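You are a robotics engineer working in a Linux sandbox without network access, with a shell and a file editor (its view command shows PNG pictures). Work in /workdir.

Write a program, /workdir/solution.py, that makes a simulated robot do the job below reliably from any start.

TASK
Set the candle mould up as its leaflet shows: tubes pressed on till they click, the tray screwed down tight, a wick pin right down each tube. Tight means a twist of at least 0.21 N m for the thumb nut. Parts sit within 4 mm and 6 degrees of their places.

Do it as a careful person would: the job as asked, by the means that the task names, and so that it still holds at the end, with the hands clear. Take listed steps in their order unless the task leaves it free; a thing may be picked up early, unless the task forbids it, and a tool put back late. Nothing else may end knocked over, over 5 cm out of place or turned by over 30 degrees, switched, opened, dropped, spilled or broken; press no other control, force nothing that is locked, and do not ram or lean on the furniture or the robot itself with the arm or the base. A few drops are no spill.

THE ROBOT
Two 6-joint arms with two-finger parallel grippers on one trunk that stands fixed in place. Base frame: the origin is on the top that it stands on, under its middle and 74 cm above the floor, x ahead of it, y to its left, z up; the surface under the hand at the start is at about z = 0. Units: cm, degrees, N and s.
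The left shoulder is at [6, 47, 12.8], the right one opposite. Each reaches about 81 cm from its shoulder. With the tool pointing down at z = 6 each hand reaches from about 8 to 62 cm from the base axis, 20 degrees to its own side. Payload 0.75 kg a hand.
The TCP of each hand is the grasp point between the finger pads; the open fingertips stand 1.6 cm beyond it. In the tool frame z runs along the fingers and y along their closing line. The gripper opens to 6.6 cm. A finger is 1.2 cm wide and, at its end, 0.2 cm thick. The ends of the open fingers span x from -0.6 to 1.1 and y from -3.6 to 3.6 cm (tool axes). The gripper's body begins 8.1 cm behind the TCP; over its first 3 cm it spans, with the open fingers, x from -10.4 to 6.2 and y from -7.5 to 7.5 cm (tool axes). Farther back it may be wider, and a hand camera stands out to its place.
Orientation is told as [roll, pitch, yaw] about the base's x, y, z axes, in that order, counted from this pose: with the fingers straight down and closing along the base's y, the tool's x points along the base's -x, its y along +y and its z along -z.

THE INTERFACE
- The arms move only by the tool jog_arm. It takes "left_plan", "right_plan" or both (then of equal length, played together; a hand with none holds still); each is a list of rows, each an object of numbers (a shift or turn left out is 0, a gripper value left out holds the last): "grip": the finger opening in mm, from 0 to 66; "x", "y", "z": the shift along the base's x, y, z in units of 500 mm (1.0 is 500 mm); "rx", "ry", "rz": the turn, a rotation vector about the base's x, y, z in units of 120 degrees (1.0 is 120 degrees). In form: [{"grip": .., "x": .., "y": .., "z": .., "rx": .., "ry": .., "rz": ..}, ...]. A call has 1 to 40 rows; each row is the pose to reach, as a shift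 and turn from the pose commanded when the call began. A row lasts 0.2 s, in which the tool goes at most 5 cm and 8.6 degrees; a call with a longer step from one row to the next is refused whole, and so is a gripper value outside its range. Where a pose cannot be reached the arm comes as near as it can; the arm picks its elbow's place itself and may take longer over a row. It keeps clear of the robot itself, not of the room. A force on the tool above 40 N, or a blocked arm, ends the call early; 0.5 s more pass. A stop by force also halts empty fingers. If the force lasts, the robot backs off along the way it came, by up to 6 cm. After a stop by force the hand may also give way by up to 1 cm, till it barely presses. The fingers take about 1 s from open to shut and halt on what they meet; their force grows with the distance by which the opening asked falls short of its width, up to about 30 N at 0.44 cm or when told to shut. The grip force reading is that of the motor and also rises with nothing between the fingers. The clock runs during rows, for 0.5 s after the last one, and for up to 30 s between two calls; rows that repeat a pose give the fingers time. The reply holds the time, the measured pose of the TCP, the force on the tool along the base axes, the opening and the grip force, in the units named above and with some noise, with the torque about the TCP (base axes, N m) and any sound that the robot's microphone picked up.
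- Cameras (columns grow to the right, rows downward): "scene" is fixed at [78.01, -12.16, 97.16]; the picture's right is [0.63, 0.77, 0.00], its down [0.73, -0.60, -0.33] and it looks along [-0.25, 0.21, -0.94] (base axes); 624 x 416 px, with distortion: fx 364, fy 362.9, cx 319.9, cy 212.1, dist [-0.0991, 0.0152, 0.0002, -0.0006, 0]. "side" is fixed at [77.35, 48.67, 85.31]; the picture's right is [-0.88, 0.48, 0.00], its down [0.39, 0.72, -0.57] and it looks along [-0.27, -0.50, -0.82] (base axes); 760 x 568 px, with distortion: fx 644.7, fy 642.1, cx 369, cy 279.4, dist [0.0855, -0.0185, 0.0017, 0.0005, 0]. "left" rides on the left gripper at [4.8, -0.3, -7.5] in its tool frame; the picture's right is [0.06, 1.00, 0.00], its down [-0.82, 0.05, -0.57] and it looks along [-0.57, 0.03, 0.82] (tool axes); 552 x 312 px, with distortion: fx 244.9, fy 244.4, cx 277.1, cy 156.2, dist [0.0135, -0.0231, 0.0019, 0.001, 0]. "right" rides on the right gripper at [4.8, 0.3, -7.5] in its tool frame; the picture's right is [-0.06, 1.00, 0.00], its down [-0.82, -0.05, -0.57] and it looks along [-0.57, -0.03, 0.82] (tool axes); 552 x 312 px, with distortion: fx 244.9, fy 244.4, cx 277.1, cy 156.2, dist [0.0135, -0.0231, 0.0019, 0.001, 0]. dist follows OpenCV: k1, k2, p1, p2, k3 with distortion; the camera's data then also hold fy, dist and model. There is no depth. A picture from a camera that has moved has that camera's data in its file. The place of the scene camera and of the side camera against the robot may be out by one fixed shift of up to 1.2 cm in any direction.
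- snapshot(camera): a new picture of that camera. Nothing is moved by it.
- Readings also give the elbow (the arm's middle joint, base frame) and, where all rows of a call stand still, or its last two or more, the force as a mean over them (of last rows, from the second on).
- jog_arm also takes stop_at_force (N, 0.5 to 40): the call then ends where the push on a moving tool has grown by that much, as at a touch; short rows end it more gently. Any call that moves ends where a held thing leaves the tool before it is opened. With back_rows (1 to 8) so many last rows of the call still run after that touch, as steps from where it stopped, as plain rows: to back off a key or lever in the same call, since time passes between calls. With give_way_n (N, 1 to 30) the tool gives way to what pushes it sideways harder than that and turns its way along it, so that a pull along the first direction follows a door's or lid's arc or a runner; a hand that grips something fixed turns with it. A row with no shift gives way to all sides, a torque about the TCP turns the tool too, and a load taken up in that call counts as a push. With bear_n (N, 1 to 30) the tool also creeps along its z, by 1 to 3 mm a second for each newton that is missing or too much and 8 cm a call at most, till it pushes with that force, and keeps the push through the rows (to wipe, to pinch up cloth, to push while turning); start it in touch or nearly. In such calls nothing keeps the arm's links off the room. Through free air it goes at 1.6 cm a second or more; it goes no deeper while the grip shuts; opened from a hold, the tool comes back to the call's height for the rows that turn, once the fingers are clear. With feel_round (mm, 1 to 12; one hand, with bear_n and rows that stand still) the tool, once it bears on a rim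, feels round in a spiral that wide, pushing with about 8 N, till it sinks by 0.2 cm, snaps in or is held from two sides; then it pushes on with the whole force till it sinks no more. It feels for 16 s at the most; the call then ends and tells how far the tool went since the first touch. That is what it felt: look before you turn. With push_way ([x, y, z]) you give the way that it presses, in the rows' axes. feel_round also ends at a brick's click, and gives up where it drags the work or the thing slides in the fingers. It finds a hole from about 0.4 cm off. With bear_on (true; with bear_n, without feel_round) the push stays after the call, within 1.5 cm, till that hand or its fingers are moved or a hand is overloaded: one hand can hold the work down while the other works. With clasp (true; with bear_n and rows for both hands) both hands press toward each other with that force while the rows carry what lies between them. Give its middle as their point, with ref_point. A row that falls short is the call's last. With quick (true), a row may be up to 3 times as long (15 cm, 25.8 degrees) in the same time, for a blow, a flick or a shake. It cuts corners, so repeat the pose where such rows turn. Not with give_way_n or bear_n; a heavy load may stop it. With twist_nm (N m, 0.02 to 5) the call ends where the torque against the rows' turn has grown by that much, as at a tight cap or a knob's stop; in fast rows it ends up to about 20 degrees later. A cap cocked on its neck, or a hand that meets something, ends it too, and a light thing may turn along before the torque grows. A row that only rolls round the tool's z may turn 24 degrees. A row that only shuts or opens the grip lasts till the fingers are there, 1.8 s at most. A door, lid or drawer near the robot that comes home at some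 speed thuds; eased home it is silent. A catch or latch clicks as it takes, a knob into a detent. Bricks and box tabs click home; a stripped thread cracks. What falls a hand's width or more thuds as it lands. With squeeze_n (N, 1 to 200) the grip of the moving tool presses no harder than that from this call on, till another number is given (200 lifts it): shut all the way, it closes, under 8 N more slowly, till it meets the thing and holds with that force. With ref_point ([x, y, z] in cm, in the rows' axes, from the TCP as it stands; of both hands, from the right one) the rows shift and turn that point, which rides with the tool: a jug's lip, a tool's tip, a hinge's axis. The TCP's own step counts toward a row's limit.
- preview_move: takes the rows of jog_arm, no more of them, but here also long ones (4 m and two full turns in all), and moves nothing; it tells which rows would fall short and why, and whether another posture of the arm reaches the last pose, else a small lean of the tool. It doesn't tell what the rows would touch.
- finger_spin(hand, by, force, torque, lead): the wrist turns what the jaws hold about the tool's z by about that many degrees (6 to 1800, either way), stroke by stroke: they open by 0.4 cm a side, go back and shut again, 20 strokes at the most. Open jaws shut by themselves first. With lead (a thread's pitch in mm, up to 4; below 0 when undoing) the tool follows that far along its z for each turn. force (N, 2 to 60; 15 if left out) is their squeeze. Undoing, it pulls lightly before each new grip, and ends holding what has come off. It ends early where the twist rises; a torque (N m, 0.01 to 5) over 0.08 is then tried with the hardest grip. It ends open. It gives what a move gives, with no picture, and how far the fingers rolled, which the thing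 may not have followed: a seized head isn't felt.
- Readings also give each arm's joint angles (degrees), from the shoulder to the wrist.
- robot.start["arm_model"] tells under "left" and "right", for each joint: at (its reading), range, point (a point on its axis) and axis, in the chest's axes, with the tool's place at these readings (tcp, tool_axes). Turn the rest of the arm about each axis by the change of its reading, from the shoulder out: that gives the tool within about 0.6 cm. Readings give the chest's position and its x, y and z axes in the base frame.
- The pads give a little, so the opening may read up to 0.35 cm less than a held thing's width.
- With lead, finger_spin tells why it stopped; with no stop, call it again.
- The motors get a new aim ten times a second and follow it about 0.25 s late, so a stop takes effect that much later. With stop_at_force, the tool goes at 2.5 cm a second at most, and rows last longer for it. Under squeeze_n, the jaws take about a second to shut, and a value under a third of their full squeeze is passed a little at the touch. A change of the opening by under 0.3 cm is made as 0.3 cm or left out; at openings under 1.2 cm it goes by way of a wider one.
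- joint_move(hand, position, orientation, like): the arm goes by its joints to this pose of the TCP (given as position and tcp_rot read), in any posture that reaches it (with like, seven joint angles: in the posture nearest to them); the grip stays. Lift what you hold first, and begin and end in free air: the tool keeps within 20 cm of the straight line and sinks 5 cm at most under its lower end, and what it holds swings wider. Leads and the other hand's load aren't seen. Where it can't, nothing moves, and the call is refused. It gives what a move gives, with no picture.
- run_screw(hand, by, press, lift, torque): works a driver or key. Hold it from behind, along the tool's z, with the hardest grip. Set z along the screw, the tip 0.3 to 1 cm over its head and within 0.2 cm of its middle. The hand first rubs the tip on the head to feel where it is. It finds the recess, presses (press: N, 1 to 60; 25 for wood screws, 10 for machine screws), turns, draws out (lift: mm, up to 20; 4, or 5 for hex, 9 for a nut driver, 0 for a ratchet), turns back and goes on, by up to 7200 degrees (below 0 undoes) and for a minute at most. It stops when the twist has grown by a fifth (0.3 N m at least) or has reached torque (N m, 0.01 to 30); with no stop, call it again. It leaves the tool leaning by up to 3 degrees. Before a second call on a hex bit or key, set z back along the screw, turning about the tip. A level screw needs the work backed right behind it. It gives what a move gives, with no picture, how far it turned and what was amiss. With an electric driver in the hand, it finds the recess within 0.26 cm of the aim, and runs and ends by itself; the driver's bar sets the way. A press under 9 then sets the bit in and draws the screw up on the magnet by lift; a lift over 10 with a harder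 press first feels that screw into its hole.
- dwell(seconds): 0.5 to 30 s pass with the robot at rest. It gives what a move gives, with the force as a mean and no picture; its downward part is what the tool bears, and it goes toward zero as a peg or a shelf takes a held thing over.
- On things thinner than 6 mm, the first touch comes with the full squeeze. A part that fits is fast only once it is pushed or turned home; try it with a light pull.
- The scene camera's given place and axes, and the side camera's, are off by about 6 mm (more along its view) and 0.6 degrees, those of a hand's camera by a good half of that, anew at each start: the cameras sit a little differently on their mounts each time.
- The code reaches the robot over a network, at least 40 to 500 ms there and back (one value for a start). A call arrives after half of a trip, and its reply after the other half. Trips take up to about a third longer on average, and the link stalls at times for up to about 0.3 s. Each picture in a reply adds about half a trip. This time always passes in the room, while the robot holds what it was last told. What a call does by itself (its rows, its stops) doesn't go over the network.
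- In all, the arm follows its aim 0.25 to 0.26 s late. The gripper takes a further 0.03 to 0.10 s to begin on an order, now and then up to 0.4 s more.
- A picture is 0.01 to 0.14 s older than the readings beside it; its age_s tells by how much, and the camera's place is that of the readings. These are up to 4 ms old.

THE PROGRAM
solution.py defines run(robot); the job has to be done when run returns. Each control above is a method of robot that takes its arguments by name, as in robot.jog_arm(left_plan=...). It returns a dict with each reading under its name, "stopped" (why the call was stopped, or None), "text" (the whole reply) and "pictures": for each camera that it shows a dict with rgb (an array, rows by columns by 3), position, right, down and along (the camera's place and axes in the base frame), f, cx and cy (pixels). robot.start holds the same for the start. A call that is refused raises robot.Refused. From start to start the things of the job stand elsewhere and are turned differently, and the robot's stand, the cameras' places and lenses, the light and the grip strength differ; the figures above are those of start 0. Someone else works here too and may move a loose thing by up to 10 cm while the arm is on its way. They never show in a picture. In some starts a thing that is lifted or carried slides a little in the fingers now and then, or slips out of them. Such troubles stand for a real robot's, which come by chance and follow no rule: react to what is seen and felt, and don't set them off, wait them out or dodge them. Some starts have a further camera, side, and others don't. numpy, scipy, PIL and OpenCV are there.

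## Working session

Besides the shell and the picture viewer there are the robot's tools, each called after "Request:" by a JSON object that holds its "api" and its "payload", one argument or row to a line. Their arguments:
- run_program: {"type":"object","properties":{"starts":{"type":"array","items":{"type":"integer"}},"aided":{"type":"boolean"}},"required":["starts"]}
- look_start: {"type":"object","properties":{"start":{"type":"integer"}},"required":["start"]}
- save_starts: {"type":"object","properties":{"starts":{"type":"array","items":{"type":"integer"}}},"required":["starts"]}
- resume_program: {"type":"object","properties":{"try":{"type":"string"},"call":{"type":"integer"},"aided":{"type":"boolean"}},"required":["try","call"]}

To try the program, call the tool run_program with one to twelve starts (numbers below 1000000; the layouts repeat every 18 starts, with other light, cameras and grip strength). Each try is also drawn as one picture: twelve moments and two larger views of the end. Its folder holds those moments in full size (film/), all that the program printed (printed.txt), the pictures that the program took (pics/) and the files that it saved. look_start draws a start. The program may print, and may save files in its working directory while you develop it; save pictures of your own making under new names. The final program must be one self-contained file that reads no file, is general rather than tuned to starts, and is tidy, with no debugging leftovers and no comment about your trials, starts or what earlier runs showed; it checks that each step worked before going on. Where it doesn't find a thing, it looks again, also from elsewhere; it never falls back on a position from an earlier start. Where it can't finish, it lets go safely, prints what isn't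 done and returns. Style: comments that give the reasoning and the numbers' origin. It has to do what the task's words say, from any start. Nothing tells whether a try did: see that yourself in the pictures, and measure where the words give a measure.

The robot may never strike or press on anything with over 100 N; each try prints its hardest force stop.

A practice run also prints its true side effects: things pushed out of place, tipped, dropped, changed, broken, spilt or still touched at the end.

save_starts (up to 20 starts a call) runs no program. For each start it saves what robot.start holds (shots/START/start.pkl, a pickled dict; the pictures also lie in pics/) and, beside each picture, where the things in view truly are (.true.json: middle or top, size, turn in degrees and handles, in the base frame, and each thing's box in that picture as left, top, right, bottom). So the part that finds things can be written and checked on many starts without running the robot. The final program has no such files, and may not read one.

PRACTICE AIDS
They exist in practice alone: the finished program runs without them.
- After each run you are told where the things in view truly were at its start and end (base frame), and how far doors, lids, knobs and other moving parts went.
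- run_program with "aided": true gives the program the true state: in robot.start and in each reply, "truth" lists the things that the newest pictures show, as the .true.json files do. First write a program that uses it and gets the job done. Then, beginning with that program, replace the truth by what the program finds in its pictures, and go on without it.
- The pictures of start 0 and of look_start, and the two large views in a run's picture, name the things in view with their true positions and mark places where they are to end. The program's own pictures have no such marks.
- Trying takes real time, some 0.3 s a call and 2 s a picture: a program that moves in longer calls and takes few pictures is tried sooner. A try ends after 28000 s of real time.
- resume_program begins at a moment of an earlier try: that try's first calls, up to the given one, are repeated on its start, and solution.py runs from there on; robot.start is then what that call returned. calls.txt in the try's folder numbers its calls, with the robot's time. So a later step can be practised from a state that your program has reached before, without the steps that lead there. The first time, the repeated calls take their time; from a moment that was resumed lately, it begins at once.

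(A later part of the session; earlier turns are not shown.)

View /workdir/view/a.png

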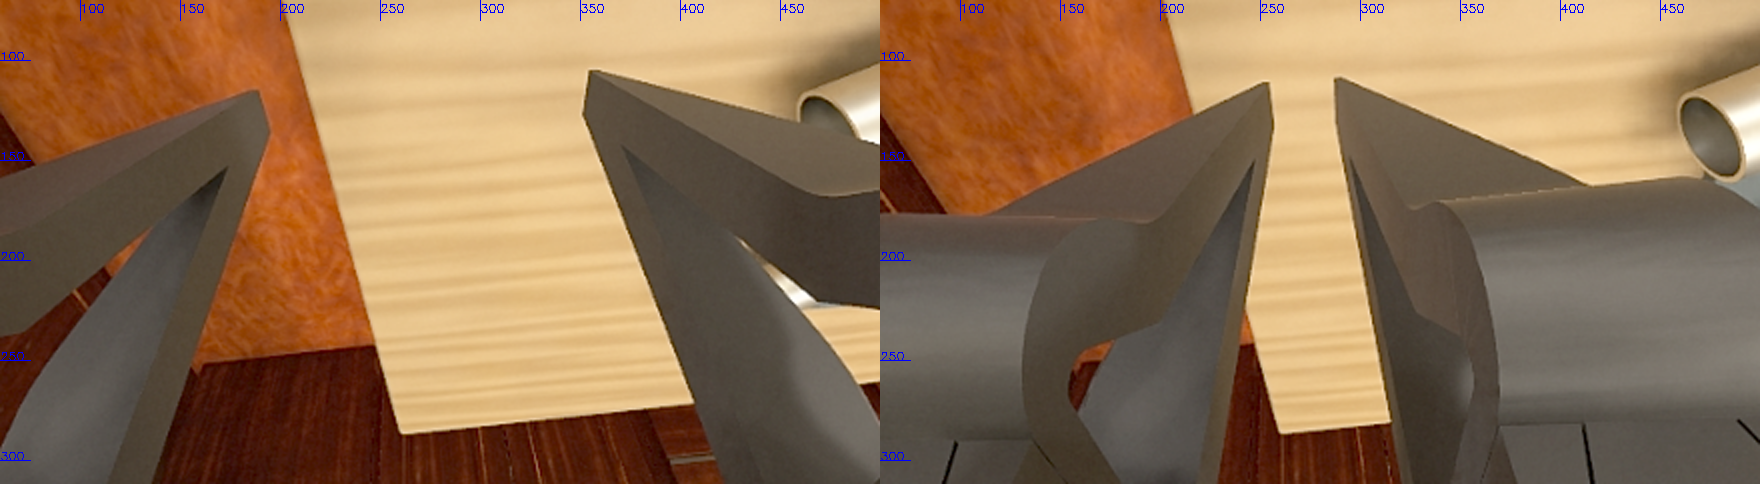

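```bash
cd /workdir; ls; ls src dev runs; wc -l src/*; cat build.py; cat src/a_geom.py
```

```text
build.py
dev
kin0.py
pics
runs
shots
solution.py
src
start0
view
dev:
005_start0.pkl
005_start11.pkl
007_start13.cal
008_start0.cal
008_start7.cal
aid.py
ba0.py
core.py
crop.py
p1.py
p2.py
p3.py
p4.py
probe_core.py
q1.py
show.py
t1.py
t10.py
t11.py
t2.py
t3.py
t4.py
t5.py
t6.py
t7.py
t8.py
t9.py
vis0.py

runs:
002_start0
003_start0
004_start0
004_start17
004_start3
005_start0
005_start11
006_start0
007_start0
007_start13
007_start7
008_start0
008_start7

src:
a_geom.py
b_shapes.py
c_vision.py
d_arm.py
e_find.py
  173 src/a_geom.py
  233 src/b_shapes.py
  406 src/c_vision.py
  300 src/d_arm.py
  109 src/e_find.py
 1221 total
import sys,glob
src=''.join(open(f).read() for f in sorted(glob.glob('/workdir/src/*.py')))
open('/workdir/dev/core.py','w').write(src+open('/workdir/dev/aid.py').read())
if len(sys.argv)>1 and sys.argv[1]!='final':
    src+=open('/workdir/dev/aid.py').read()+'\n'+''.join(open('/workdir/dev/'+f).read() for f in sys.argv[1:])
if len(sys.argv)>1: open('/workdir/solution.py','w').write(src); compile(src,'solution.py','exec')
"""Set the candle mould up: tubes, tray, thumb nuts, wick pins, in the leaflet's order."""
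import copy
import itertools
import math

import cv2
import numpy as np
from scipy.linalg import block_diag
from scipy.spatial.distance import cdist
from scipy.spatial.transform import Rotation

# ---------------------------------------------------------------------------------------------
# Geometry. Lengths are in cm, angles in degrees, poses are 4x4 matrices. Small corrections are
# 6-vectors: a shift, then a rotation vector in radians.
# ---------------------------------------------------------------------------------------------
UP = np.array([0.0, 0.0, 1.0])
DEG = math.pi / 180


def rot_x(a):
    c, s = math.cos(a * DEG), math.sin(a * DEG)
    return np.array([[1, 0, 0], [0, c, -s], [0, s, c]])


def rot_y(a):
    c, s = math.cos(a * DEG), math.sin(a * DEG)
    return np.array([[c, 0, s], [0, 1, 0], [-s, 0, c]])


def rot_z(a):
    c, s = math.cos(a * DEG), math.sin(a * DEG)
    return np.array([[c, -s, 0], [s, c, 0], [0, 0, 1]])


def turn(vector):
    return cv2.Rodrigues(np.array(vector, float))[0]


def turn_vector(rotation):
    return Rotation.from_matrix(rotation).as_rotvec()


def pose(rotation=None, place=(0, 0, 0)):
    m = np.eye(4)
    m[:3, 3] = place
    if rotation is not None:
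        m[:3, :3] = rotation
    return m


def inverse(m):
    return pose(m[:3, :3].T, -m[:3, :3].T @ m[:3, 3])


def apply(m, points):
    return np.asarray(points, float) @ m[:3, :3].T + m[:3, 3]


def shifted(m, by):
    return pose(m[:3, :3], m[:3, 3] + by)


def nudge(v):
    return pose(turn(v[3:]), v[:3])


def norm(v):
    return float(np.linalg.norm(v))


def unit(v):
    return np.asarray(v, float) / max(norm(v), 1e-9)


def heading(v):
    return math.degrees(math.atan2(v[1], v[0]))


def wrap(a):
    return (a + 180) % 360 - 180


def angle_between(a, b):
    return math.degrees(math.acos(np.clip(unit(a) @ unit(b), -1, 1)))


def swing(a, b):
    """The smallest rotation that takes direction a to direction b."""
    return turn(unit(np.cross(a, b)) * angle_between(a, b) * DEG)


def blend(a, b, t):
    """The pose a fraction t of the straight way from a to b."""
    by = turn(turn_vector(b[:3, :3] @ a[:3, :3].T) * t)
    return pose(by @ a[:3, :3], a[:3, 3] + t * (b[:3, 3] - a[:3, 3]))


def apart(a, b):
    """Distance and angle between two poses."""
    cosine = (np.trace(a[:3, :3].T @ b[:3, :3]) - 1) / 2
    return norm(a[:3, 3] - b[:3, 3]), math.degrees(math.acos(np.clip(cosine, -1, 1)))


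def twists(m):
    """6x6: what a small correction in frame m does, as a shift and turn about the origin."""
    r = m[:3, :3]
    return np.block([[r, np.cross(m[:3, 3], r.T).T], [np.zeros((3, 3)), r]])


# ---------------------------------------------------------------------------------------------
# Kinematics. The lengths are those of robot.start["arm_model"] with all joints wound back to
# zero; the third of its seven joints has no travel and is left out.
# ---------------------------------------------------------------------------------------------
DOWN = np.diag([-1.0, 1.0, -1.0])  # the tool's axes at roll, pitch, yaw = 0
UPPER_ARM = np.array([5.955, 0.0, 30.0])
FOREARM, WRIST_TO_TCP = 30.0, 19.97
REAL_JOINTS = [0, 1, 3, 4, 5, 6]


def leaning(azimuth, tilt, roll=0):
    """Tool axes with the fingers `tilt` off straight down, toward `azimuth`. At roll 0 the
    camera is on the lower side and looks outward, at roll 180 it is on top and looks down."""
    return rot_z(azimuth) @ rot_y(-tilt) @ DOWN @ rot_z(roll)


class Kinematics:
    def __init__(self, model, chest):
        self.shoulder = np.array(chest) + model["point"][1]
        self.sense = round(model["axis"][0][2])  # the left arm's rolling joints are mirrored
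        self.limits = np.array(model["range"])[REAL_JOINTS]

    def links(self, q):
        """The tool's pose, the elbow, the wrist and the six joints' axes."""
        waist = rot_z(self.sense * q[0])
        upper = waist @ rot_y(q[1])
        fore = upper @ rot_y(q[2])
        rolled = fore @ rot_z(self.sense * q[3])
        tool = rolled @ rot_y(q[4]) @ rot_z(self.sense * q[5])
        elbow = self.shoulder + upper @ UPPER_ARM
        wrist = elbow + fore[:, 2] * FOREARM
        axes = (self.sense * UP, waist[:, 1], waist[:, 1], self.sense * fore[:, 2], rolled[:, 1],
                self.sense * tool[:, 2])
        return pose(tool, wrist + tool[:, 2] * WRIST_TO_TCP), elbow, wrist, axes

    def forward(self, q):
        return self.links(q)[0]

    def joint_twists(self, q):
        """6x6: the shift and turn about the origin for a radian of each joint."""
        _, elbow, wrist, axes = self.links(q)
        points = np.array([self.shoulder, self.shoulder, elbow, wrist, wrist, wrist])
        return np.vstack([np.cross(points, axes).T, np.transpose(axes)])

    def joints(self, m):
        """The joints for a pose, limits aside, or None if it is too far. The elbow is always up
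        and the wrist bent forward: so the answer is unique and no path crosses a singularity."""
        w = m[:3, 3] - m[:3, 2] * WRIST_TO_TCP - self.shoulder
        upper, crook = math.hypot(UPPER_ARM[0], UPPER_ARM[2]), heading(UPPER_ARM[::-2])
        cosine = (w @ w - upper ** 2 - FOREARM ** 2) / (2 * upper * FOREARM)
        if abs(cosine) > 1:
            return None
        bend = math.acos(cosine)
        rise = (math.atan2(math.hypot(w[0], w[1]), w[2])
                - math.atan2(FOREARM * math.sin(bend), upper + FOREARM * cosine))
        waist, shoulder, elbow = heading(w), rise / DEG - crook, bend / DEG + crook
        n = (rot_z(waist) @ rot_y(shoulder + elbow)).T @ m[:3, :3]
        pitch, s = math.acos(max(-1, min(1, n[2, 2]))) / DEG, self.sense
        return np.array([s * waist, shoulder, elbow, s * heading(n[:, 2]), pitch,
                         s * heading((-n[2, 0], n[2, 1]))])

    def leeway(self, q):
        """Degrees to the nearest joint limit, the stretched elbow (at 11) or the straight wrist."""
        return min((q - self.limits[:, 0]).min(), (self.limits[:, 1] - q).min(), q[2] - 16, q[4] - 10)
```

```bash
cd /workdir; cat src/b_shapes.py
```

```text
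# ---------------------------------------------------------------------------------------------
# Shapes: boxes and upright cylinders. They serve three ends: the edges that a picture should
# show, what hides them, and what the arms have to keep clear of.
# ---------------------------------------------------------------------------------------------
class Shape:
    STEP = 0.4  # between the points along an edge: 3 to 10 pixels in a hand camera

    def __init__(self, paint=None, spots=()):
        self.paint, self.spots = paint, np.reshape(spots, (-1, 3))  # points that have that colour
        self.points, self.steps = np.zeros((0, 3)), np.zeros((0, 3))
        self.boxes, self.cylinders, self.outlined = [], [], []

    def _add(self, points, steps):
        self.points, self.steps = np.vstack([self.points, points]), np.vstack([self.steps, steps])

    def line(self, a, b, step=STEP):
        a, b = np.array(a, float), np.array(b, float)
        n = max(1, round(norm(b - a) / step))
        self._add(a + (np.arange(n)[:, None] + 0.5) / n * (b - a), np.tile((b - a) / n, (n, 1)))

    def ring(self, x, y, z, radius):
        n = max(10, round(2 * math.pi * radius / 0.3))
        a = np.arange(n) * 2 * math.pi / n
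        out = np.c_[np.cos(a), np.sin(a), 0 * a] * radius
        self._add(out + (x, y, z), np.cross(UP, out) * 2 * math.pi / n)

    def outline(self, x0, x1, y0, y1, z):
        corners = [(x0, y0, z), (x1, y0, z), (x1, y1, z), (x0, y1, z)]
        for a, b in zip(corners, corners[1:] + corners[:1]):
            self.line(a, b)

    def box(self, low, high, edges=True):
        self.boxes.append((np.array(low, float), np.array(high, float)))
        if edges:  # but not the lower ones, which shadows blur
            self.outline(low[0], high[0], low[1], high[1], high[2])
            for x, y in itertools.product((low[0], high[0]), (low[1], high[1])):
                self.line((x, y, low[2]), (x, y, high[2]))

    def cylinder(self, x, y, z0, z1, radius, top_radius=None, rims=(True, True)):
        top_radius = top_radius or radius
        self.cylinders.append((x, y, z0, z1, min(radius, top_radius)))
        self.outlined.append((x, y, z0, z1, radius, top_radius))
        for wanted, z, r in zip(rims, (z0, z1), (radius, top_radius)):
            if wanted:
                self.ring(x, y, z, r)

    def edges(self, eye):
        """Points on the edges and the steps along them; a cylinder's outline follows the eye."""
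        points, steps = [self.points], [self.steps]
        for x, y, z0, z1, r0, r1 in self.outlined:
            toward = math.atan2(eye[1] - y, eye[0] - x)
            aside = math.acos(r0 / max(r0, math.hypot(eye[0] - x, eye[1] - y)))
            n = max(2, round((z1 - z0) / 0.3))
            t = (np.arange(n) + 0.5) / n
            r = r0 + (r1 - r0) * t
            for a in (toward + aside, toward - aside):
                points.append(np.c_[x + r * math.cos(a), y + r * math.sin(a), z0 + (z1 - z0) * t])
                steps.append(np.tile(UP * (z1 - z0) / n, (n, 1)))
        return np.vstack(points), np.vstack(steps)

    def hides(self, points, eye, grow):
        """Which points lie behind the shape, grown by `grow`, as seen from the eye."""
        d = eye - points
        d[np.abs(d) < 1e-9] = 1e-9
        hidden = np.zeros(len(points), bool)
        for low, high in self.boxes:
            rim = np.maximum(grow, (low - high) / 4)
            a, b = (low - rim - points) / d, (high + rim - points) / d
            hidden |= np.minimum(a, b).max(1).clip(0) < np.maximum(a, b).min(1).clip(None, 1)
        flat = (d[:, :2] ** 2).sum(1)
        for x, y, z0, z1, r in self.cylinders:
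            o = points[:, :2] - (x, y)
            middle = -(o * d[:, :2]).sum(1) / flat
            half = np.sqrt((middle ** 2 - ((o * o).sum(1) - (r + grow) ** 2) / flat).clip(0))
            a, b = (z0 - grow - points[:, 2]) / d[:, 2], (z1 + grow - points[:, 2]) / d[:, 2]
            hidden |= (np.maximum(middle - half, np.minimum(a, b)).clip(0)
                       < np.minimum(middle + half, np.maximum(a, b)).clip(None, 1))
        return hidden

    def distance(self, points):
        """From each point to the shape; below 0 inside."""
        best = np.full(len(points), np.inf)
        gaps = [np.abs(points - (low + high) / 2) - (high - low) / 2 for low, high in self.boxes]
        gaps += [np.c_[np.hypot(points[:, 0] - x, points[:, 1] - y) - r,
                       np.abs(points[:, 2] - (z0 + z1) / 2) - (z1 - z0) / 2]
                 for x, y, z0, z1, r in self.cylinders]
        for gap in gaps:
            outside = np.sqrt((gap.clip(0) ** 2).sum(1))
            best = np.minimum(best, outside + gap.max(1).clip(None, 0))
        return best

    def balls(self):
        """The shape as rows of x, y, z, radius, for when it is carried."""
        rows = [np.c_[self.points[::3], np.full(len(self.points[::3]), 0.05)]]
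        for x, y, z0, z1, r in self.cylinders:
            rows += [[x, y, z, r] for z in np.arange(z0 + r, z1 - r, max(r, 0.8))]
        return np.vstack(rows)

    def bounds(self):
        """The middle and radius of a ball that holds the shape."""
        ends = [c for box in self.boxes for c in box]
        for x, y, z0, z1, r in self.cylinders:
            ends += [(x - r, y - r, z0), (x + r, y + r, z1)]
        low, high = np.min(ends or self.points, 0), np.max(ends or self.points, 0)
        return (low + high) / 2, norm(high - low) / 2


# The parts' sizes, measured by fitting these shapes to close pictures from the hand cameras.
# Long parts lie along their x; z is up and starts at the underside, but at a tube's middle.
PLATE_TOP, PLUG_TOP, POST_TOP, STUD_TOP = 1.4, 2.5, 11.0, 13.1
POST_X, STUD_RADIUS = 13.1, 0.39
SEATS = ((-7.86, "slim"), (-2.83, "stout"), (2.83, "stout"), (7.86, "slim"))
TUBE_RADIUS = {"slim": 1.4, "stout": 2.05}
TUBE_LENGTH, TUBE_WALL = 9.5, 0.22
TRAY_FLOOR, TRAY_HEIGHT, TRAY_WIDTH = 0.12, 1.6, 5.4
NUT_RADIUS, NUT_HEIGHT = 1.5, 1.6
PIN_LENGTH, PIN_HEAD, PIN_HEAD_RADIUS = 11.9, 2.1, 0.64
BOARD_TOP, PEG_TOP, BLOCK_TOP = 0.9, 2.5, 5.4
PEGS = ((4.5, -4.5, "stout"), (-4.5, 4.5, "stout"), (4.5, 4.5, "slim"), (-4.5, -4.5, "slim"))
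PIN_HOLES = [(x, 4.5) for x in (-6.6, -2.2, 2.2, 6.6)]
LEAFLET_LEAN, LEAFLET_WIDTH, LEAFLET_HEIGHT = 30.0, 42.2, 30.9


def grid(xs, ys, zs):
    return np.array(list(itertools.product(xs, ys, zs)), float)


def around(radius, zs):
    return np.array([rot_z(a + 97 * z) @ (radius, 0, z) for z in zs for a in range(0, 360, 45)])


def foot_shape():
    s = Shape("green", grid(np.linspace(-13, 13, 9), (-2.7, 2.7), [PLATE_TOP]))
    s.box((-14.5, -3.5, 0), (14.5, 3.5, PLATE_TOP))
    for x in (-POST_X, POST_X):
        s.cylinder(x, 0, PLATE_TOP, POST_TOP, 0.7)
        s.cylinder(x, 0, POST_TOP, STUD_TOP, STUD_RADIUS, rims=(False, True))
    for x, kind in SEATS:
        s.cylinder(x, 0, PLATE_TOP, PLUG_TOP, TUBE_RADIUS[kind] - 0.3, TUBE_RADIUS[kind] - 0.42)
    return s


def tube_shape(kind):
    s = Shape("steel", around(TUBE_RADIUS[kind], np.linspace(-4, 4, 6)))
    s.cylinder(0, 0, -TUBE_LENGTH / 2, TUBE_LENGTH / 2, TUBE_RADIUS[kind])
    for z in (-TUBE_LENGTH / 2, TUBE_LENGTH / 2):
        s.ring(0, 0, z, TUBE_RADIUS[kind] - TUBE_WALL)
    return s


def tray_shape():
    s, w = Shape("copper", grid(np.linspace(-14, 14, 12), (-1.9, 1.9), [TRAY_FLOOR])), TRAY_WIDTH / 2
    s.box((-14.6, -w, 0), (14.6, w, TRAY_FLOOR), edges=False)
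    s.outline(-14.6, 14.6, -w, w, TRAY_FLOOR / 2)
    s.outline(-10.03, 10.03, 0.04 - w, w - 0.04, TRAY_HEIGHT)
    for side in (-1, 1):
        s.box((-10.07, side * (w - 0.06) - 0.06, 0), (10.07, side * (w - 0.06) + 0.06, TRAY_HEIGHT), False)
        s.box((side * 10.01 - 0.06, -w, 0), (side * 10.01 + 0.06, w, TRAY_HEIGHT), False)
        s.ring(side * POST_X, 0, TRAY_FLOOR, 0.48)
        for x, kind in SEATS:
            y, radius = (1.19, 0.6) if kind == "stout" else (0.81, 0.3)
            s.ring(x, side * y, TRAY_FLOOR, radius)
    for x, _ in SEATS:
        s.ring(x, 0, TRAY_FLOOR, 0.2)
    return s


def nut_shape():
    s = Shape("brass", np.r_[around(0.95, (-NUT_HEIGHT / 2, NUT_HEIGHT / 2)), around(NUT_RADIUS, [0])])
    s.cylinder(0, 0, -NUT_HEIGHT / 2, NUT_HEIGHT / 2, NUT_RADIUS)
    for z in (-NUT_HEIGHT / 2, NUT_HEIGHT / 2):
        s.ring(0, 0, z, 0.4)
    return s


def pin_shape():
    s = Shape("black", around(PIN_HEAD_RADIUS, (PIN_LENGTH - 0.6, PIN_LENGTH - 1.5)))
    s.cylinder(0, 0, 0, PIN_LENGTH - PIN_HEAD, 0.15, rims=(False, False))
    s.cylinder(0, 0, PIN_LENGTH - PIN_HEAD, PIN_LENGTH, PIN_HEAD_RADIUS)
    return s


def tube_board_shape():
    s = Shape("slate", grid((-7.5, -2, 2, 7.5), (-7.5, -2, 2, 7.5), [BOARD_TOP]))
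    s.box((-8.5, -8.5, 0), (8.5, 8.5, BOARD_TOP))
    for x, y, kind in PEGS:
        s.cylinder(x, y, BOARD_TOP, PEG_TOP, TUBE_RADIUS[kind] - 0.4)
    return s


def pin_board_shape():
    s = Shape("slate", grid((-8, -3, 3, 8), (-7, -4, -1, 2, 7), [BOARD_TOP]))
    s.box((-9, -8, 0), (9, 8, BOARD_TOP))
    s.box((-8.4, 3, BOARD_TOP), (8.4, 6, BLOCK_TOP))
    return s


def leaflet_shape():
    """The sheet in its own x-z plane, its lower edge on x; the prop lies behind it, at +y."""
    s, w = Shape("paper", grid(np.linspace(-20, 20, 7), [0], np.linspace(1.5, 30, 5))), LEAFLET_WIDTH / 2
    s.box((-w, 0, 0), (w, 0.01, LEAFLET_HEIGHT), edges=False)
    corners = [(-w, 0, 0.65), (w, 0, 0.65), (w, 0, LEAFLET_HEIGHT), (-w, 0, LEAFLET_HEIGHT)]
    for a, b in zip(corners, corners[1:] + corners[:1]):
        s.line(a, b, step=1)
    return s


# The hand as balls (x, y, z, radius) in the tool's frame, from the sizes given for the gripper
# and from side views of it. A finger's y counts outward from its gripping face.
FINGER_BALLS = np.array(
    [(x, 0.15, 1.45, 0.15) for x in (-0.45, 0.25, 0.95)]
    + [(x, 0.3, 0.6, 0.3) for x in (-0.3, 0.4, 1.1)]
    + [(-0.1, 0.55, -0.6, 0.5), (1.2, 0.55, -0.6, 0.5), (-0.4, 0.95, -2, 0.8), (1.3, 0.95, -2, 0.8),
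       (-0.7, 1.45, -3.7, 1.2), (1.5, 1.45, -3.7, 1.2), (-1.1, 1.9, -5.8, 1.6), (1.5, 1.9, -5.8, 1.6)])
BODY_BALLS = np.array(
    [(x, y, -9.1, 1.4) for x in (-1, 1) for y in np.linspace(-6.4, 6.4, 7)]  # the rail
    + [(x, y, z, 1.8) for x, z in ((-8.9, -11.1), (-6.8, -12.1)) for y in (-1.1, 1.1)]  # housing
    + [(4.8, 0, -8.9, 1.5), (-4, 0, -13, 1.6)]  # the camera; the housing's bracket
    + [(-0.5, 0, -12.5, 3.3), (0, 0, -16, 3.4), (0, 0, -20, 3.8)])  # motor and wrist


def hand_balls(opening):
    finger = FINGER_BALLS + (0, opening / 2, 0, 0)
    return np.vstack([finger, finger * (1, -1, 1, 1), BODY_BALLS])


def finger_outlines(opening):
    """Corners of the convex pieces that each finger covers in its own hand's picture."""
    corners = np.array([(1.25, 0, 1.6), (0.4, 0, 1.35), (-2.6, 0.3, -6), (2.7, 2.9, -4), (2.9, 0.6, -4.6),
                        (-2.6, 9, -6), (2.9, 9, -4.6)]) + (0, opening / 2, 0)
    return [piece * (1, side, 1) for side in (-1, 1) for piece in (corners[:5], corners[2:])]
```

```bash
cd /workdir; cat src/c_vision.py
```

```text
# ---------------------------------------------------------------------------------------------
# What is known, and how well. The arms, the cameras and the things form a tree of frames, and
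# one Kalman filter holds the doubt about all of them. So a picture of a known thing corrects
# the arm that took it, and the place of a held part against its seat is known far better than
# either of them is in the base frame.
# ---------------------------------------------------------------------------------------------
def doubt(shift, angle):
    """Six standard deviations from cm and degrees, each one number or three."""
    return np.r_[np.broadcast_to(shift, 3), np.broadcast_to(angle, 3) * DEG]


class Belief:
    def __init__(self):
        self.cov, self.members = np.zeros((0, 0)), []

    def enrol(self, member, doubts):
        self.members.append(member)
        self.cov = block_diag(self.cov, np.diag(np.square(doubts)))
        return slice(len(self.cov) - len(doubts), len(self.cov))

    def correct(self, delta):
        for member in self.members:
            member.correct(delta[member.span])

    def save(self):
        return self.cov.copy(), [member.state for member in self.members]

    def restore(self, saved):
        self.cov = saved[0].copy()
        for member, state in zip(self.members, saved[1]):
            member.state = state


class Frame:
    """A pose that rides with its parent; `state` is the pose in the parent's frame."""

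    def __init__(self, belief, state, doubts, parent=None):
        self.belief, self.state, self.parent = belief, state, parent
        self.span = belief.enrol(self, doubts)

    @property
    def pose(self):
        return self.parent.pose @ self.state if self.parent else self.state

    @property
    def place(self):
        return self.pose[:3, 3]

    def correct(self, delta):
        self.state = self.state @ nudge(delta)

    def since(self, state):
        """The correction that leads from an earlier state to the present one."""
        by = inverse(state) @ self.state
        return np.r_[by[:3, 3], turn_vector(by[:3, :3])]

    def jacobian(self):
        """The shift and turn about the origin for a unit of each of the filter's unknowns."""
        j = self.parent.jacobian() if self.parent else np.zeros((6, len(self.belief.cov)))
        j[:, self.span] += twists(self.pose)
        return j

    def loosen(self, doubts, axes=np.eye(3)):
        """Add doubt, given along these axes, since the frame may have moved."""
        spread = np.kron(np.eye(2), self.pose[:3, :3].T @ axes) * doubts
        self.belief.cov[self.span, self.span] += spread @ spread.T

    def put(self, m, doubts, parent=None, axes=np.eye(3)):
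        """Start afresh from this pose in the base frame."""
        self.parent, self.state = parent, inverse(parent.pose) @ m if parent else m
        self.belief.cov[self.span, :] = self.belief.cov[:, self.span] = 0
        self.loosen(doubts, axes)


class Thing(Frame):
    def __init__(self, belief, name, shape, kind=None):
        super().__init__(belief, np.eye(4), np.zeros(6))
        self.name, self.shape, self.kind, self.found = name, shape, kind, False
        self.middle, self.radius = shape.bounds()

    def put(self, m, doubts, parent=None, axes=np.eye(3)):
        super().put(m, doubts, parent, axes)
        self.found = True


# ---------------------------------------------------------------------------------------------
# Pictures, and the fitting of shapes' edges to them.
# ---------------------------------------------------------------------------------------------
def given_pose(picture):
    """A camera's pose as its picture tells it: x is the picture's right, y its down."""
    axes = np.transpose([picture["right"], picture["down"], picture["along"]])
    return pose(Rotation.from_matrix(axes).as_matrix(), picture["position"])


# Colours as log(red/green), log(blue/green) and log(green), each less that of the table's wood in
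# the same picture, which takes out the light and the cast. They run from shade to glare.
PAINTS = {
    "wood": [(0.0, 0.0, -0.4), (0.0, 0.01, 0.1)],
    "slate": [(-0.3, 0.39, -0.8), (-0.3, 0.42, -0.3)],
    "green": [(-0.35, 0.2, -0.85), (-0.37, 0.25, -0.4)],
    "paper": [(-0.16, 0.28, -0.3), (-0.17, 0.32, 0.25)],
    "steel": [(-0.06, 0.12, -0.7), (-0.13, 0.23, -0.3), (-0.19, 0.33, 0.15), (-0.25, 0.42, 0.5)],
    "copper": [(0.36, -0.22, -0.9), (0.29, -0.14, -0.3), (0.22, -0.12, 0.05), (0.06, 0.0, 0.25)],
    "brass": [(0.13, -0.48, -0.9), (0.06, -0.32, -0.2), (-0.04, -0.24, 0.2), (-0.2, -0.05, 0.42)],
    "black": [(-0.16, 0.3, -1.9), (-0.16, 0.3, -0.85)]}


class View:
    WAYS = 8  # edge directions that are told apart

    def __init__(self, picture, camera):
        self.camera, self.pose, self.rgb = camera, camera.pose, np.asarray(picture["rgb"])
        self.smooth = cv2.GaussianBlur(self.rgb.astype(np.float32), (0, 0), 0.7)
        self.size = np.array(self.rgb.shape[1::-1])
        self.focal = np.array([picture["f"], picture.get("fy", picture["f"])], float)
        self.centre = np.array([picture["cx"], picture["cy"]], float)
        self.lens = np.array(picture.get("dist", np.zeros(5)), float)
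        self.covered = np.zeros(self.rgb.shape[:2], np.uint8)  # by the camera's own fingers
        self.blind, self.explained = self.covered.copy(), self.covered.copy()
        self.hiders, self.balls = [], np.zeros((0, 4))  # things as they stood; the arms
        self._gaps, self._nearness, self._paints = None, {}, {}

    @property
    def eye(self):
        return self.pose[:3, 3]

    def project(self, points):
        """Pixels of points in the base frame; far outside the picture, the lens model is cut off."""
        c = (np.asarray(points, float) - self.eye) @ self.pose[:3, :3]
        x, y = np.moveaxis((c[..., :2] / c[..., 2:].clip(0.01)).clip(-1.5, 1.5), -1, 0)
        k1, k2, p1, p2, k3 = self.lens
        r = x * x + y * y
        bend = 1 + r.clip(0, 2) * (k1 + r.clip(0, 2) * (k2 + r.clip(0, 2) * k3))
        return self.centre + self.focal * np.stack(
            [x * bend + 2 * p1 * x * y + p2 * (r + 2 * x * x),
             y * bend + 2 * p2 * x * y + p1 * (r + 2 * y * y)], -1)

    def shows(self, points, but=None, hiders=True):
        """Which points are in the picture and not behind a finger, an arm or a thing."""
        uv = self.project(points)
        ok = ((uv > 4) & (uv < self.size - 5)).all(1) & ((points - self.eye) @ self.pose[:3, 2] > 2)
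        ok[ok] = self.covered[uv[ok, 1].astype(int), uv[ok, 0].astype(int)] == 0
        if len(self.balls) and ok.any():
            rays, out = points[ok] - self.eye, self.balls[:, :3] - self.eye
            far = np.linalg.norm(rays, axis=1, keepdims=True)
            along = rays / far @ out.T
            inside = self.balls[:, 3] ** 2 - (out * out).sum(1) + along ** 2
            ok[ok] = ~((inside > 0) & (along > 0) & (along - np.sqrt(inside.clip(0)) < far)).any(1)
        for thing, back in self.hiders if hiders else ():
            if thing is not but and ok.any():
                ok[ok] = ~thing.shape.hides(apply(back, points[ok]), apply(back, self.eye), 0.03)
        return ok

    def way(self, normals):
        angle = np.arctan2(normals[..., 1], normals[..., 0])
        return np.round(angle * self.WAYS / math.pi).astype(int) % self.WAYS

    def likeness(self, paint):
        """For each pixel, how like that paint it is: 1 on its line of colours."""
        if not self._paints:
            log = np.log(self.smooth + 8)
            colours = np.dstack([log[..., 0] - log[..., 1], log[..., 2] - log[..., 1], log[..., 1]])
            some = colours[::4, ::4].reshape(-1, 3)
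            usual = (0.27, -0.5, 5.1)  # bare wood under middling light
            wood = some[(np.abs(some - usual) < (0.16, 0.17, 0.5)).all(1)]
            self._paints[None] = (colours - np.float32(np.median(wood, 0) if len(wood) > 200 else usual))
        if paint not in self._paints:
            scale, best = np.float32((0.06, 0.07, 0.18)), np.inf
            line = np.float32(PAINTS[paint]) / scale
            for a, b in zip(line, line[1:]):
                off = self._paints[None] / scale - a
                off -= (off @ (b - a) / ((b - a) @ (b - a))).clip(0, 1)[..., None] * (b - a)
                best = np.minimum(best, np.einsum("ijk,ijk->ij", off, off))
            self._paints[paint] = np.exp(-best / 2)
        return self._paints[paint]

    def painted(self, paint, uv):
        """The odds, 0 to 1, that these pixels have that paint and not that of what lies under."""
        if (paint,) not in self._paints:
            odds = self.likeness(paint) / (0.03 + sum(map(self.likeness, {paint, "wood", "slate"})))
            odds[[0, -1]] = odds[:, [0, -1]] = 0
            self._paints[paint,] = odds
        u, v = np.moveaxis((uv + 0.5).astype(np.int32).clip(0, self.size - 1), -1, 0)
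        return self._paints[paint,][v, u] * (self.blind[v, u] == 0)

    def gaps(self):
        """For each edge direction, the distance from each pixel to an edge that runs so."""
        if self._gaps is None:
            dx, dy = (cv2.Sobel(self.smooth, cv2.CV_32F, *d, scale=1 / 8) for d in ((1, 0), (0, 1)))
            xx, yy, xy = (dx * dx).sum(2), (dy * dy).sum(2), (dx * dy).sum(2)
            angle = np.arctan2(2 * xy, xx - yy) / 2
            light = cv2.blur(self.smooth.mean(2), (5, 5)) + 25
            strength = 1000 * np.sqrt(np.hypot(xx - yy, 2 * xy)) / light  # per mille a pixel
            grain = float(np.clip(2.2 * np.median(strength), 20, 40))
            strength *= 1 - 0.7 * cv2.erode((2 * self.likeness("wood")).clip(0, 1), np.ones((5, 5)))
            edges = cv2.Canny((strength * np.cos(angle)).astype(np.int16),
                              (strength * np.sin(angle)).astype(np.int16),
                              grain, 2 * grain, L2gradient=True) > 0
            edges &= self.explained == 0
            gaps, half = [], self.WAYS / 2
            for k in range(self.WAYS):
                off = np.abs((angle * self.WAYS / math.pi - k + half) % self.WAYS - half)
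                gaps.append(cv2.distanceTransform((~(edges & (off < 0.9))).astype(np.uint8), cv2.DIST_L2, 3))
            self._gaps = np.minimum(gaps, 50)
        return self._gaps

    def leftovers(self):
        """This view without the arms, and without the edges of things that are already found."""
        rest = copy.copy(self)
        rest.blind, rest.explained, rest._gaps, rest._nearness = self.covered.copy(), 0 * self.covered, None, {}
        depths = (self.balls[:, :3] - self.eye) @ self.pose[:3, 2]
        for uv, ball, depth in zip(self.project(self.balls[:, :3]), self.balls, depths):
            if depth > 5:
                cv2.circle(rest.blind, uv.astype(int).tolist(), int(self.focal[0] * ball[3] / depth), 1, -1)
        for thing, _ in self.hiders:
            trace = Trace(self, thing)
            half = trace.normals[:, ::-1] * (1, -1) * trace.lengths[:, None] / 2
            strokes = np.round(np.stack([trace.uv - half, trace.uv + half], 1)).astype(np.int32)
            cv2.polylines(rest.explained, list(strokes), False, 1, 2)
            if thing.name == "leaflet":  # it shows pictures of the very parts
                sheet = apply(thing.pose, grid(*np.linspace(*thing.shape.boxes[0], 16).T))
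                sheet = sheet[(sheet - self.eye) @ self.pose[:3, 2] > 1]
                if len(sheet):
                    cv2.fillPoly(rest.blind, [cv2.convexHull(self.project(sheet).astype(np.int32))], 1)
        rest.explained |= rest.blind
        return rest

    def nearness(self, blur, ways, uv):
        """About 1 on an edge of that direction and 0 on average, so clutter doesn't attract."""
        if blur not in self._nearness:
            near = np.exp(-0.5 * (self.gaps() / blur) ** 2)
            wide = (int(6 * blur) + 9,) * 2
            near = np.array([n - 0.7 * cv2.blur(n, wide) for n in near])
            near[:, [0, -1]] = near[:, :, [0, -1]] = 0  # for what lies outside the picture
            self._nearness[blur] = near.ravel()
        u = (uv[..., 0] + 0.5).astype(np.int32).clip(0, self.size[0] - 1)
        v = (uv[..., 1] + 0.5).astype(np.int32).clip(0, self.size[1] - 1)
        return self._nearness[blur][(ways * self.size[1] + v) * self.size[0] + u]

    def crossings(self, uv, normals):
        """Offsets and contrasts of the four clearest edges within 5 pixels along each normal."""
        steps = np.arange(-6, 6.1, 0.5)
        profile = 0
        for aside in (-1, 0, 1):
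            at = (uv + aside * normals[:, ::-1] * (1, -1))[:, None] + steps[:, None] * normals[:, None]
            profile = profile + cv2.remap(self.smooth, at.astype(np.float32), None, cv2.INTER_CUBIC,
                                          borderMode=cv2.BORDER_REPLICATE) / 3
        slope = np.linalg.norm(profile[:, 2:] - profile[:, :-2], axis=2)
        a, b, c = slope[:, :-2], slope[:, 1:-1], slope[:, 2:]
        peak = (b > a) & (b >= c)
        offsets = steps[2:-2] + peak * 0.25 * (a - c) / (a - 2 * b + c).clip(None, -1e-6)
        contrast = peak * b / (cv2.blur(profile.mean(2), (9, 1))[:, 2:-2] + 25)
        best = np.argsort(-contrast, 1)[:, :4]
        return np.take_along_axis(offsets, best, 1), np.take_along_axis(contrast, best, 1)


class Trace:
    """The edges of a thing that a view should show, and how they move with the thing."""

    def __init__(self, view, thing, anywhere=None):
        m = thing.pose if anywhere is None else anywhere
        eye = apply(inverse(m), view.eye)
        points, steps = thing.shape.edges(eye)
        ok = ~thing.shape.hides(points, eye, -0.02)
        if anywhere is None:
            ok[ok] = view.shows(apply(m, points[ok]), but=thing)
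        self.points = apply(m, points[ok])
        self.uv = view.project(self.points)
        along = 20 * (view.project(apply(m, points[ok] + steps[ok] / 20)) - self.uv)
        self.lengths = np.linalg.norm(along, axis=1).clip(1e-6)
        self.normals = along[:, ::-1] * (1, -1) / self.lengths[:, None]
        self.weights = np.minimum(self.lengths / 3, 1)  # points under 3 pixels apart tell the same
        self.thing, self.view, self.weight, self.pose = thing, view, self.weights.sum(), m

    def spots(self):
        """Points on the thing that should have its colour, and points round it that shouldn't."""
        shape, back = self.thing.shape, inverse(self.pose)
        eye = apply(back, self.view.eye)
        points, steps = (p[::len(self.points) // 40 + 1] for p in shape.edges(eye))
        aside = np.cross(steps, points - eye)
        aside *= 0.6 / np.linalg.norm(aside, axis=1, keepdims=True).clip(1e-9)
        halo = np.vstack([points + aside, points - aside])
        halo = halo[~shape.hides(2 * halo - eye, eye, 0.3)]
        return apply(self.pose, shape.spots[~shape.hides(shape.spots, eye, -0.05)]), apply(self.pose, halo)

    def colour(self):
        """How well the thing's colour fills its outline and ends there, 0 to 1."""
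        inside, outside = (self.view.painted(self.thing.shape.paint, self.view.project(
            spots[self.view.shows(spots, but=self.thing)])) for spots in self.spots())
        return max(0.0, (inside.sum() + 0.3) / (len(inside) + 1) - outside.sum() / (len(outside) + 1))

    def motion(self):
        """N x 2 x 6: pixels for a shift and turn about the origin."""
        by_shift = np.stack([(self.view.project(self.points + e) - self.uv) * 100
                             for e in np.eye(3) / 100], -1)
        return np.concatenate([by_shift, np.cross(self.points[:, None], by_shift)], -1)

    def support(self):
        """The share of the edges that the picture has within a pixel; chance gives about 0.15."""
        if self.weight < 3:
            return 0.0
        there = self.view.gaps()[(self.view.way(self.normals), *np.round(self.uv.T[::-1]).astype(int))]
        return float(self.weights @ (there < 1.2) / self.weight)


def gather(view, things):
    view.pose = view.camera.pose
    view.hiders = [(thing, inverse(thing.pose)) for thing, _ in view.hiders]
    traces = [t for t in (Trace(view, thing) for thing in things) if t.weight >= 6]
    camera = view.camera.jacobian()
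    return traces, np.vstack([t.thing.jacobian() - camera for t in traces] or [camera[:0]])


def search(belief, view, things, within):
    """Draw guesses from the doubt and anneal them onto the edges, so that the fit that follows
    starts within a pixel or two. Tells by how many pixels the edges were moved."""
    traces, jacobian = gather(view, things)
    if not traces:
        return 0.0
    values, vectors = np.linalg.eigh(jacobian @ belief.cov @ jacobian.T)
    values = values.clip(1e-12)
    root = vectors * np.sqrt(values)
    moves = np.concatenate([t.motion() @ root[6 * k:6 * k + 6] for k, t in enumerate(traces)])
    uv, normals, weights = (np.concatenate([getattr(t, name) for t in traces])
                            for name in ("uv", "normals", "weights"))
    total, thin = weights.sum(), slice(None, None, len(uv) // 300 + 1)
    moves, uv, normals, weights = moves[thin], uv[thin], normals[thin], weights[thin] / weights[thin].sum()
    across = np.einsum("ni,nik->nk", normals * np.sqrt(weights)[:, None], moves)
    _, pixels, modes = np.linalg.svd(across, full_matrices=False)
    pixels, modes = pixels[pixels > 0.3][:8], modes[pixels > 0.3][:8]
    if not len(pixels) or pixels[0] < 0.8:
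        return 0.0
    most = within * view.focal[0] / norm(traces[0].points.mean(0) - view.eye)
    pixels, modes = np.minimum(pixels, most), modes * np.minimum(1, most / pixels)[:, None]
    moves = (moves @ modes.T).reshape(-1, len(modes)).T.astype(np.float32)
    ways, gain = view.way(normals), min(60.0, 0.7 * total)
    random = np.random.default_rng(len(uv))
    guesses = random.standard_normal((1600 if pixels[0] > 3 else 400, len(modes))) * 1.3
    guesses[0] = 0
    for blur in [b for b in (5, 2.5, 2.5) if b < pixels[0]] + [1.2, 1.2]:
        at = uv.astype(np.float32) + (guesses.astype(np.float32) @ moves).reshape(len(guesses), -1, 2)
        score = gain * view.nearness(blur, ways, at) @ weights - (guesses ** 2).sum(1) / 2
        best = guesses[np.argsort(-score)[:25]]
        scatter = random.standard_normal((500, len(modes))) * np.minimum(0.5, 0.5 * blur / pixels)
        guesses = np.vstack([best, np.tile(best, (20, 1)) + scatter])
    belief.correct(belief.cov @ jacobian.T @ (vectors / np.sqrt(values)) @ modes.T @ best[0])
    return norm(best[0] * pixels)


def refine(belief, view, things, before):
    """One step of the iterated filter from `before`, the state that the doubt is about. Each
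    edge point picks among the picture's edges by contrast and nearness, ever more strictly."""
    traces, jacobian = gather(view, things)
    if not traces:
        return belief.cov
    so_far = np.zeros(len(belief.cov))
    for member, state in zip(belief.members, before):
        so_far[member.span] = member.since(state)
    rows = [np.einsum("ni,nik->nk", t.normals, t.motion()) for t in traces]
    found = [view.crossings(t.uv, t.normals) for t in traces]
    reach = belief.cov @ jacobian.T
    spread, now = jacobian @ reach, jacobian @ so_far
    # A shape's sizes and the edges' own bias make all points of a thing err together.
    common = block_diag(*[(lambda s: s @ s.T)(twists(pose(place=t.points.mean(0))) * doubt(
        0.008 + 0.0005 * norm(t.points.mean(0) - view.eye), 0.06)) for t in traces])
    step = np.zeros(len(jacobian))
    for strict in (2.0, 1.5, 1.2, 1.0, 0.8, 0.8):
        blocks, pulls = [], []
        for k, (trace, row, (offsets, contrast)) in enumerate(zip(traces, rows, found)):
            miss = offsets - (row @ step[6 * k:6 * k + 6])[:, None]
            liking = contrast.clip(0, 0.2) * np.exp(-0.5 * (miss / strict) ** 2)
            pick = np.arange(len(miss)), liking.argmax(1)
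            weight = (trace.weights * liking[pick] ** 2 / (liking[pick] + 0.04) / (liking.sum(1) + 1e-9)
                      / (1 + (miss[pick] / strict) ** 2) / 0.6 ** 2)
            blocks.append(row.T @ (row * weight[:, None]))
            pulls.append(row.T @ (weight * offsets[pick]))
        information = block_diag(*blocks)
        damping = np.linalg.inv(np.eye(len(step)) + information @ (spread + common))
        pull = damping @ (np.concatenate(pulls) + information @ now)
        step = (spread + common) @ pull - now
    belief.correct(reach @ pull - so_far)
    cov = belief.cov - reach @ damping @ information @ reach.T
    return (cov + cov.T) / 2


def fit(belief, view, things, least=0.3, within=4.0):
    """Correct the belief by these things' edges. Tells each thing's support, None for one that
    is out of sight. A thing with less than `least` isn't where it was thought to be, and
    is left out. It is looked for about `within` cm at most."""
    before, verdict = belief.save(), dict.fromkeys(things)
    while things:
        if search(belief, view, things, within) > 12:  # so far, the edges' motion isn't linear
            search(belief, view, things, within)
        refine(belief, view, things, before[1])
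        cov = refine(belief, view, things, before[1])
        seen = {t.thing: t.support() for t in gather(view, things)[0]}
        verdict.update(seen)
        if seen and min(seen.values()) >= least:
            belief.cov = cov
            break
        belief.restore(before)
        things = [thing for thing in seen if thing is not min(seen, key=seen.get)]
    gather(view, [])
    return verdict
```

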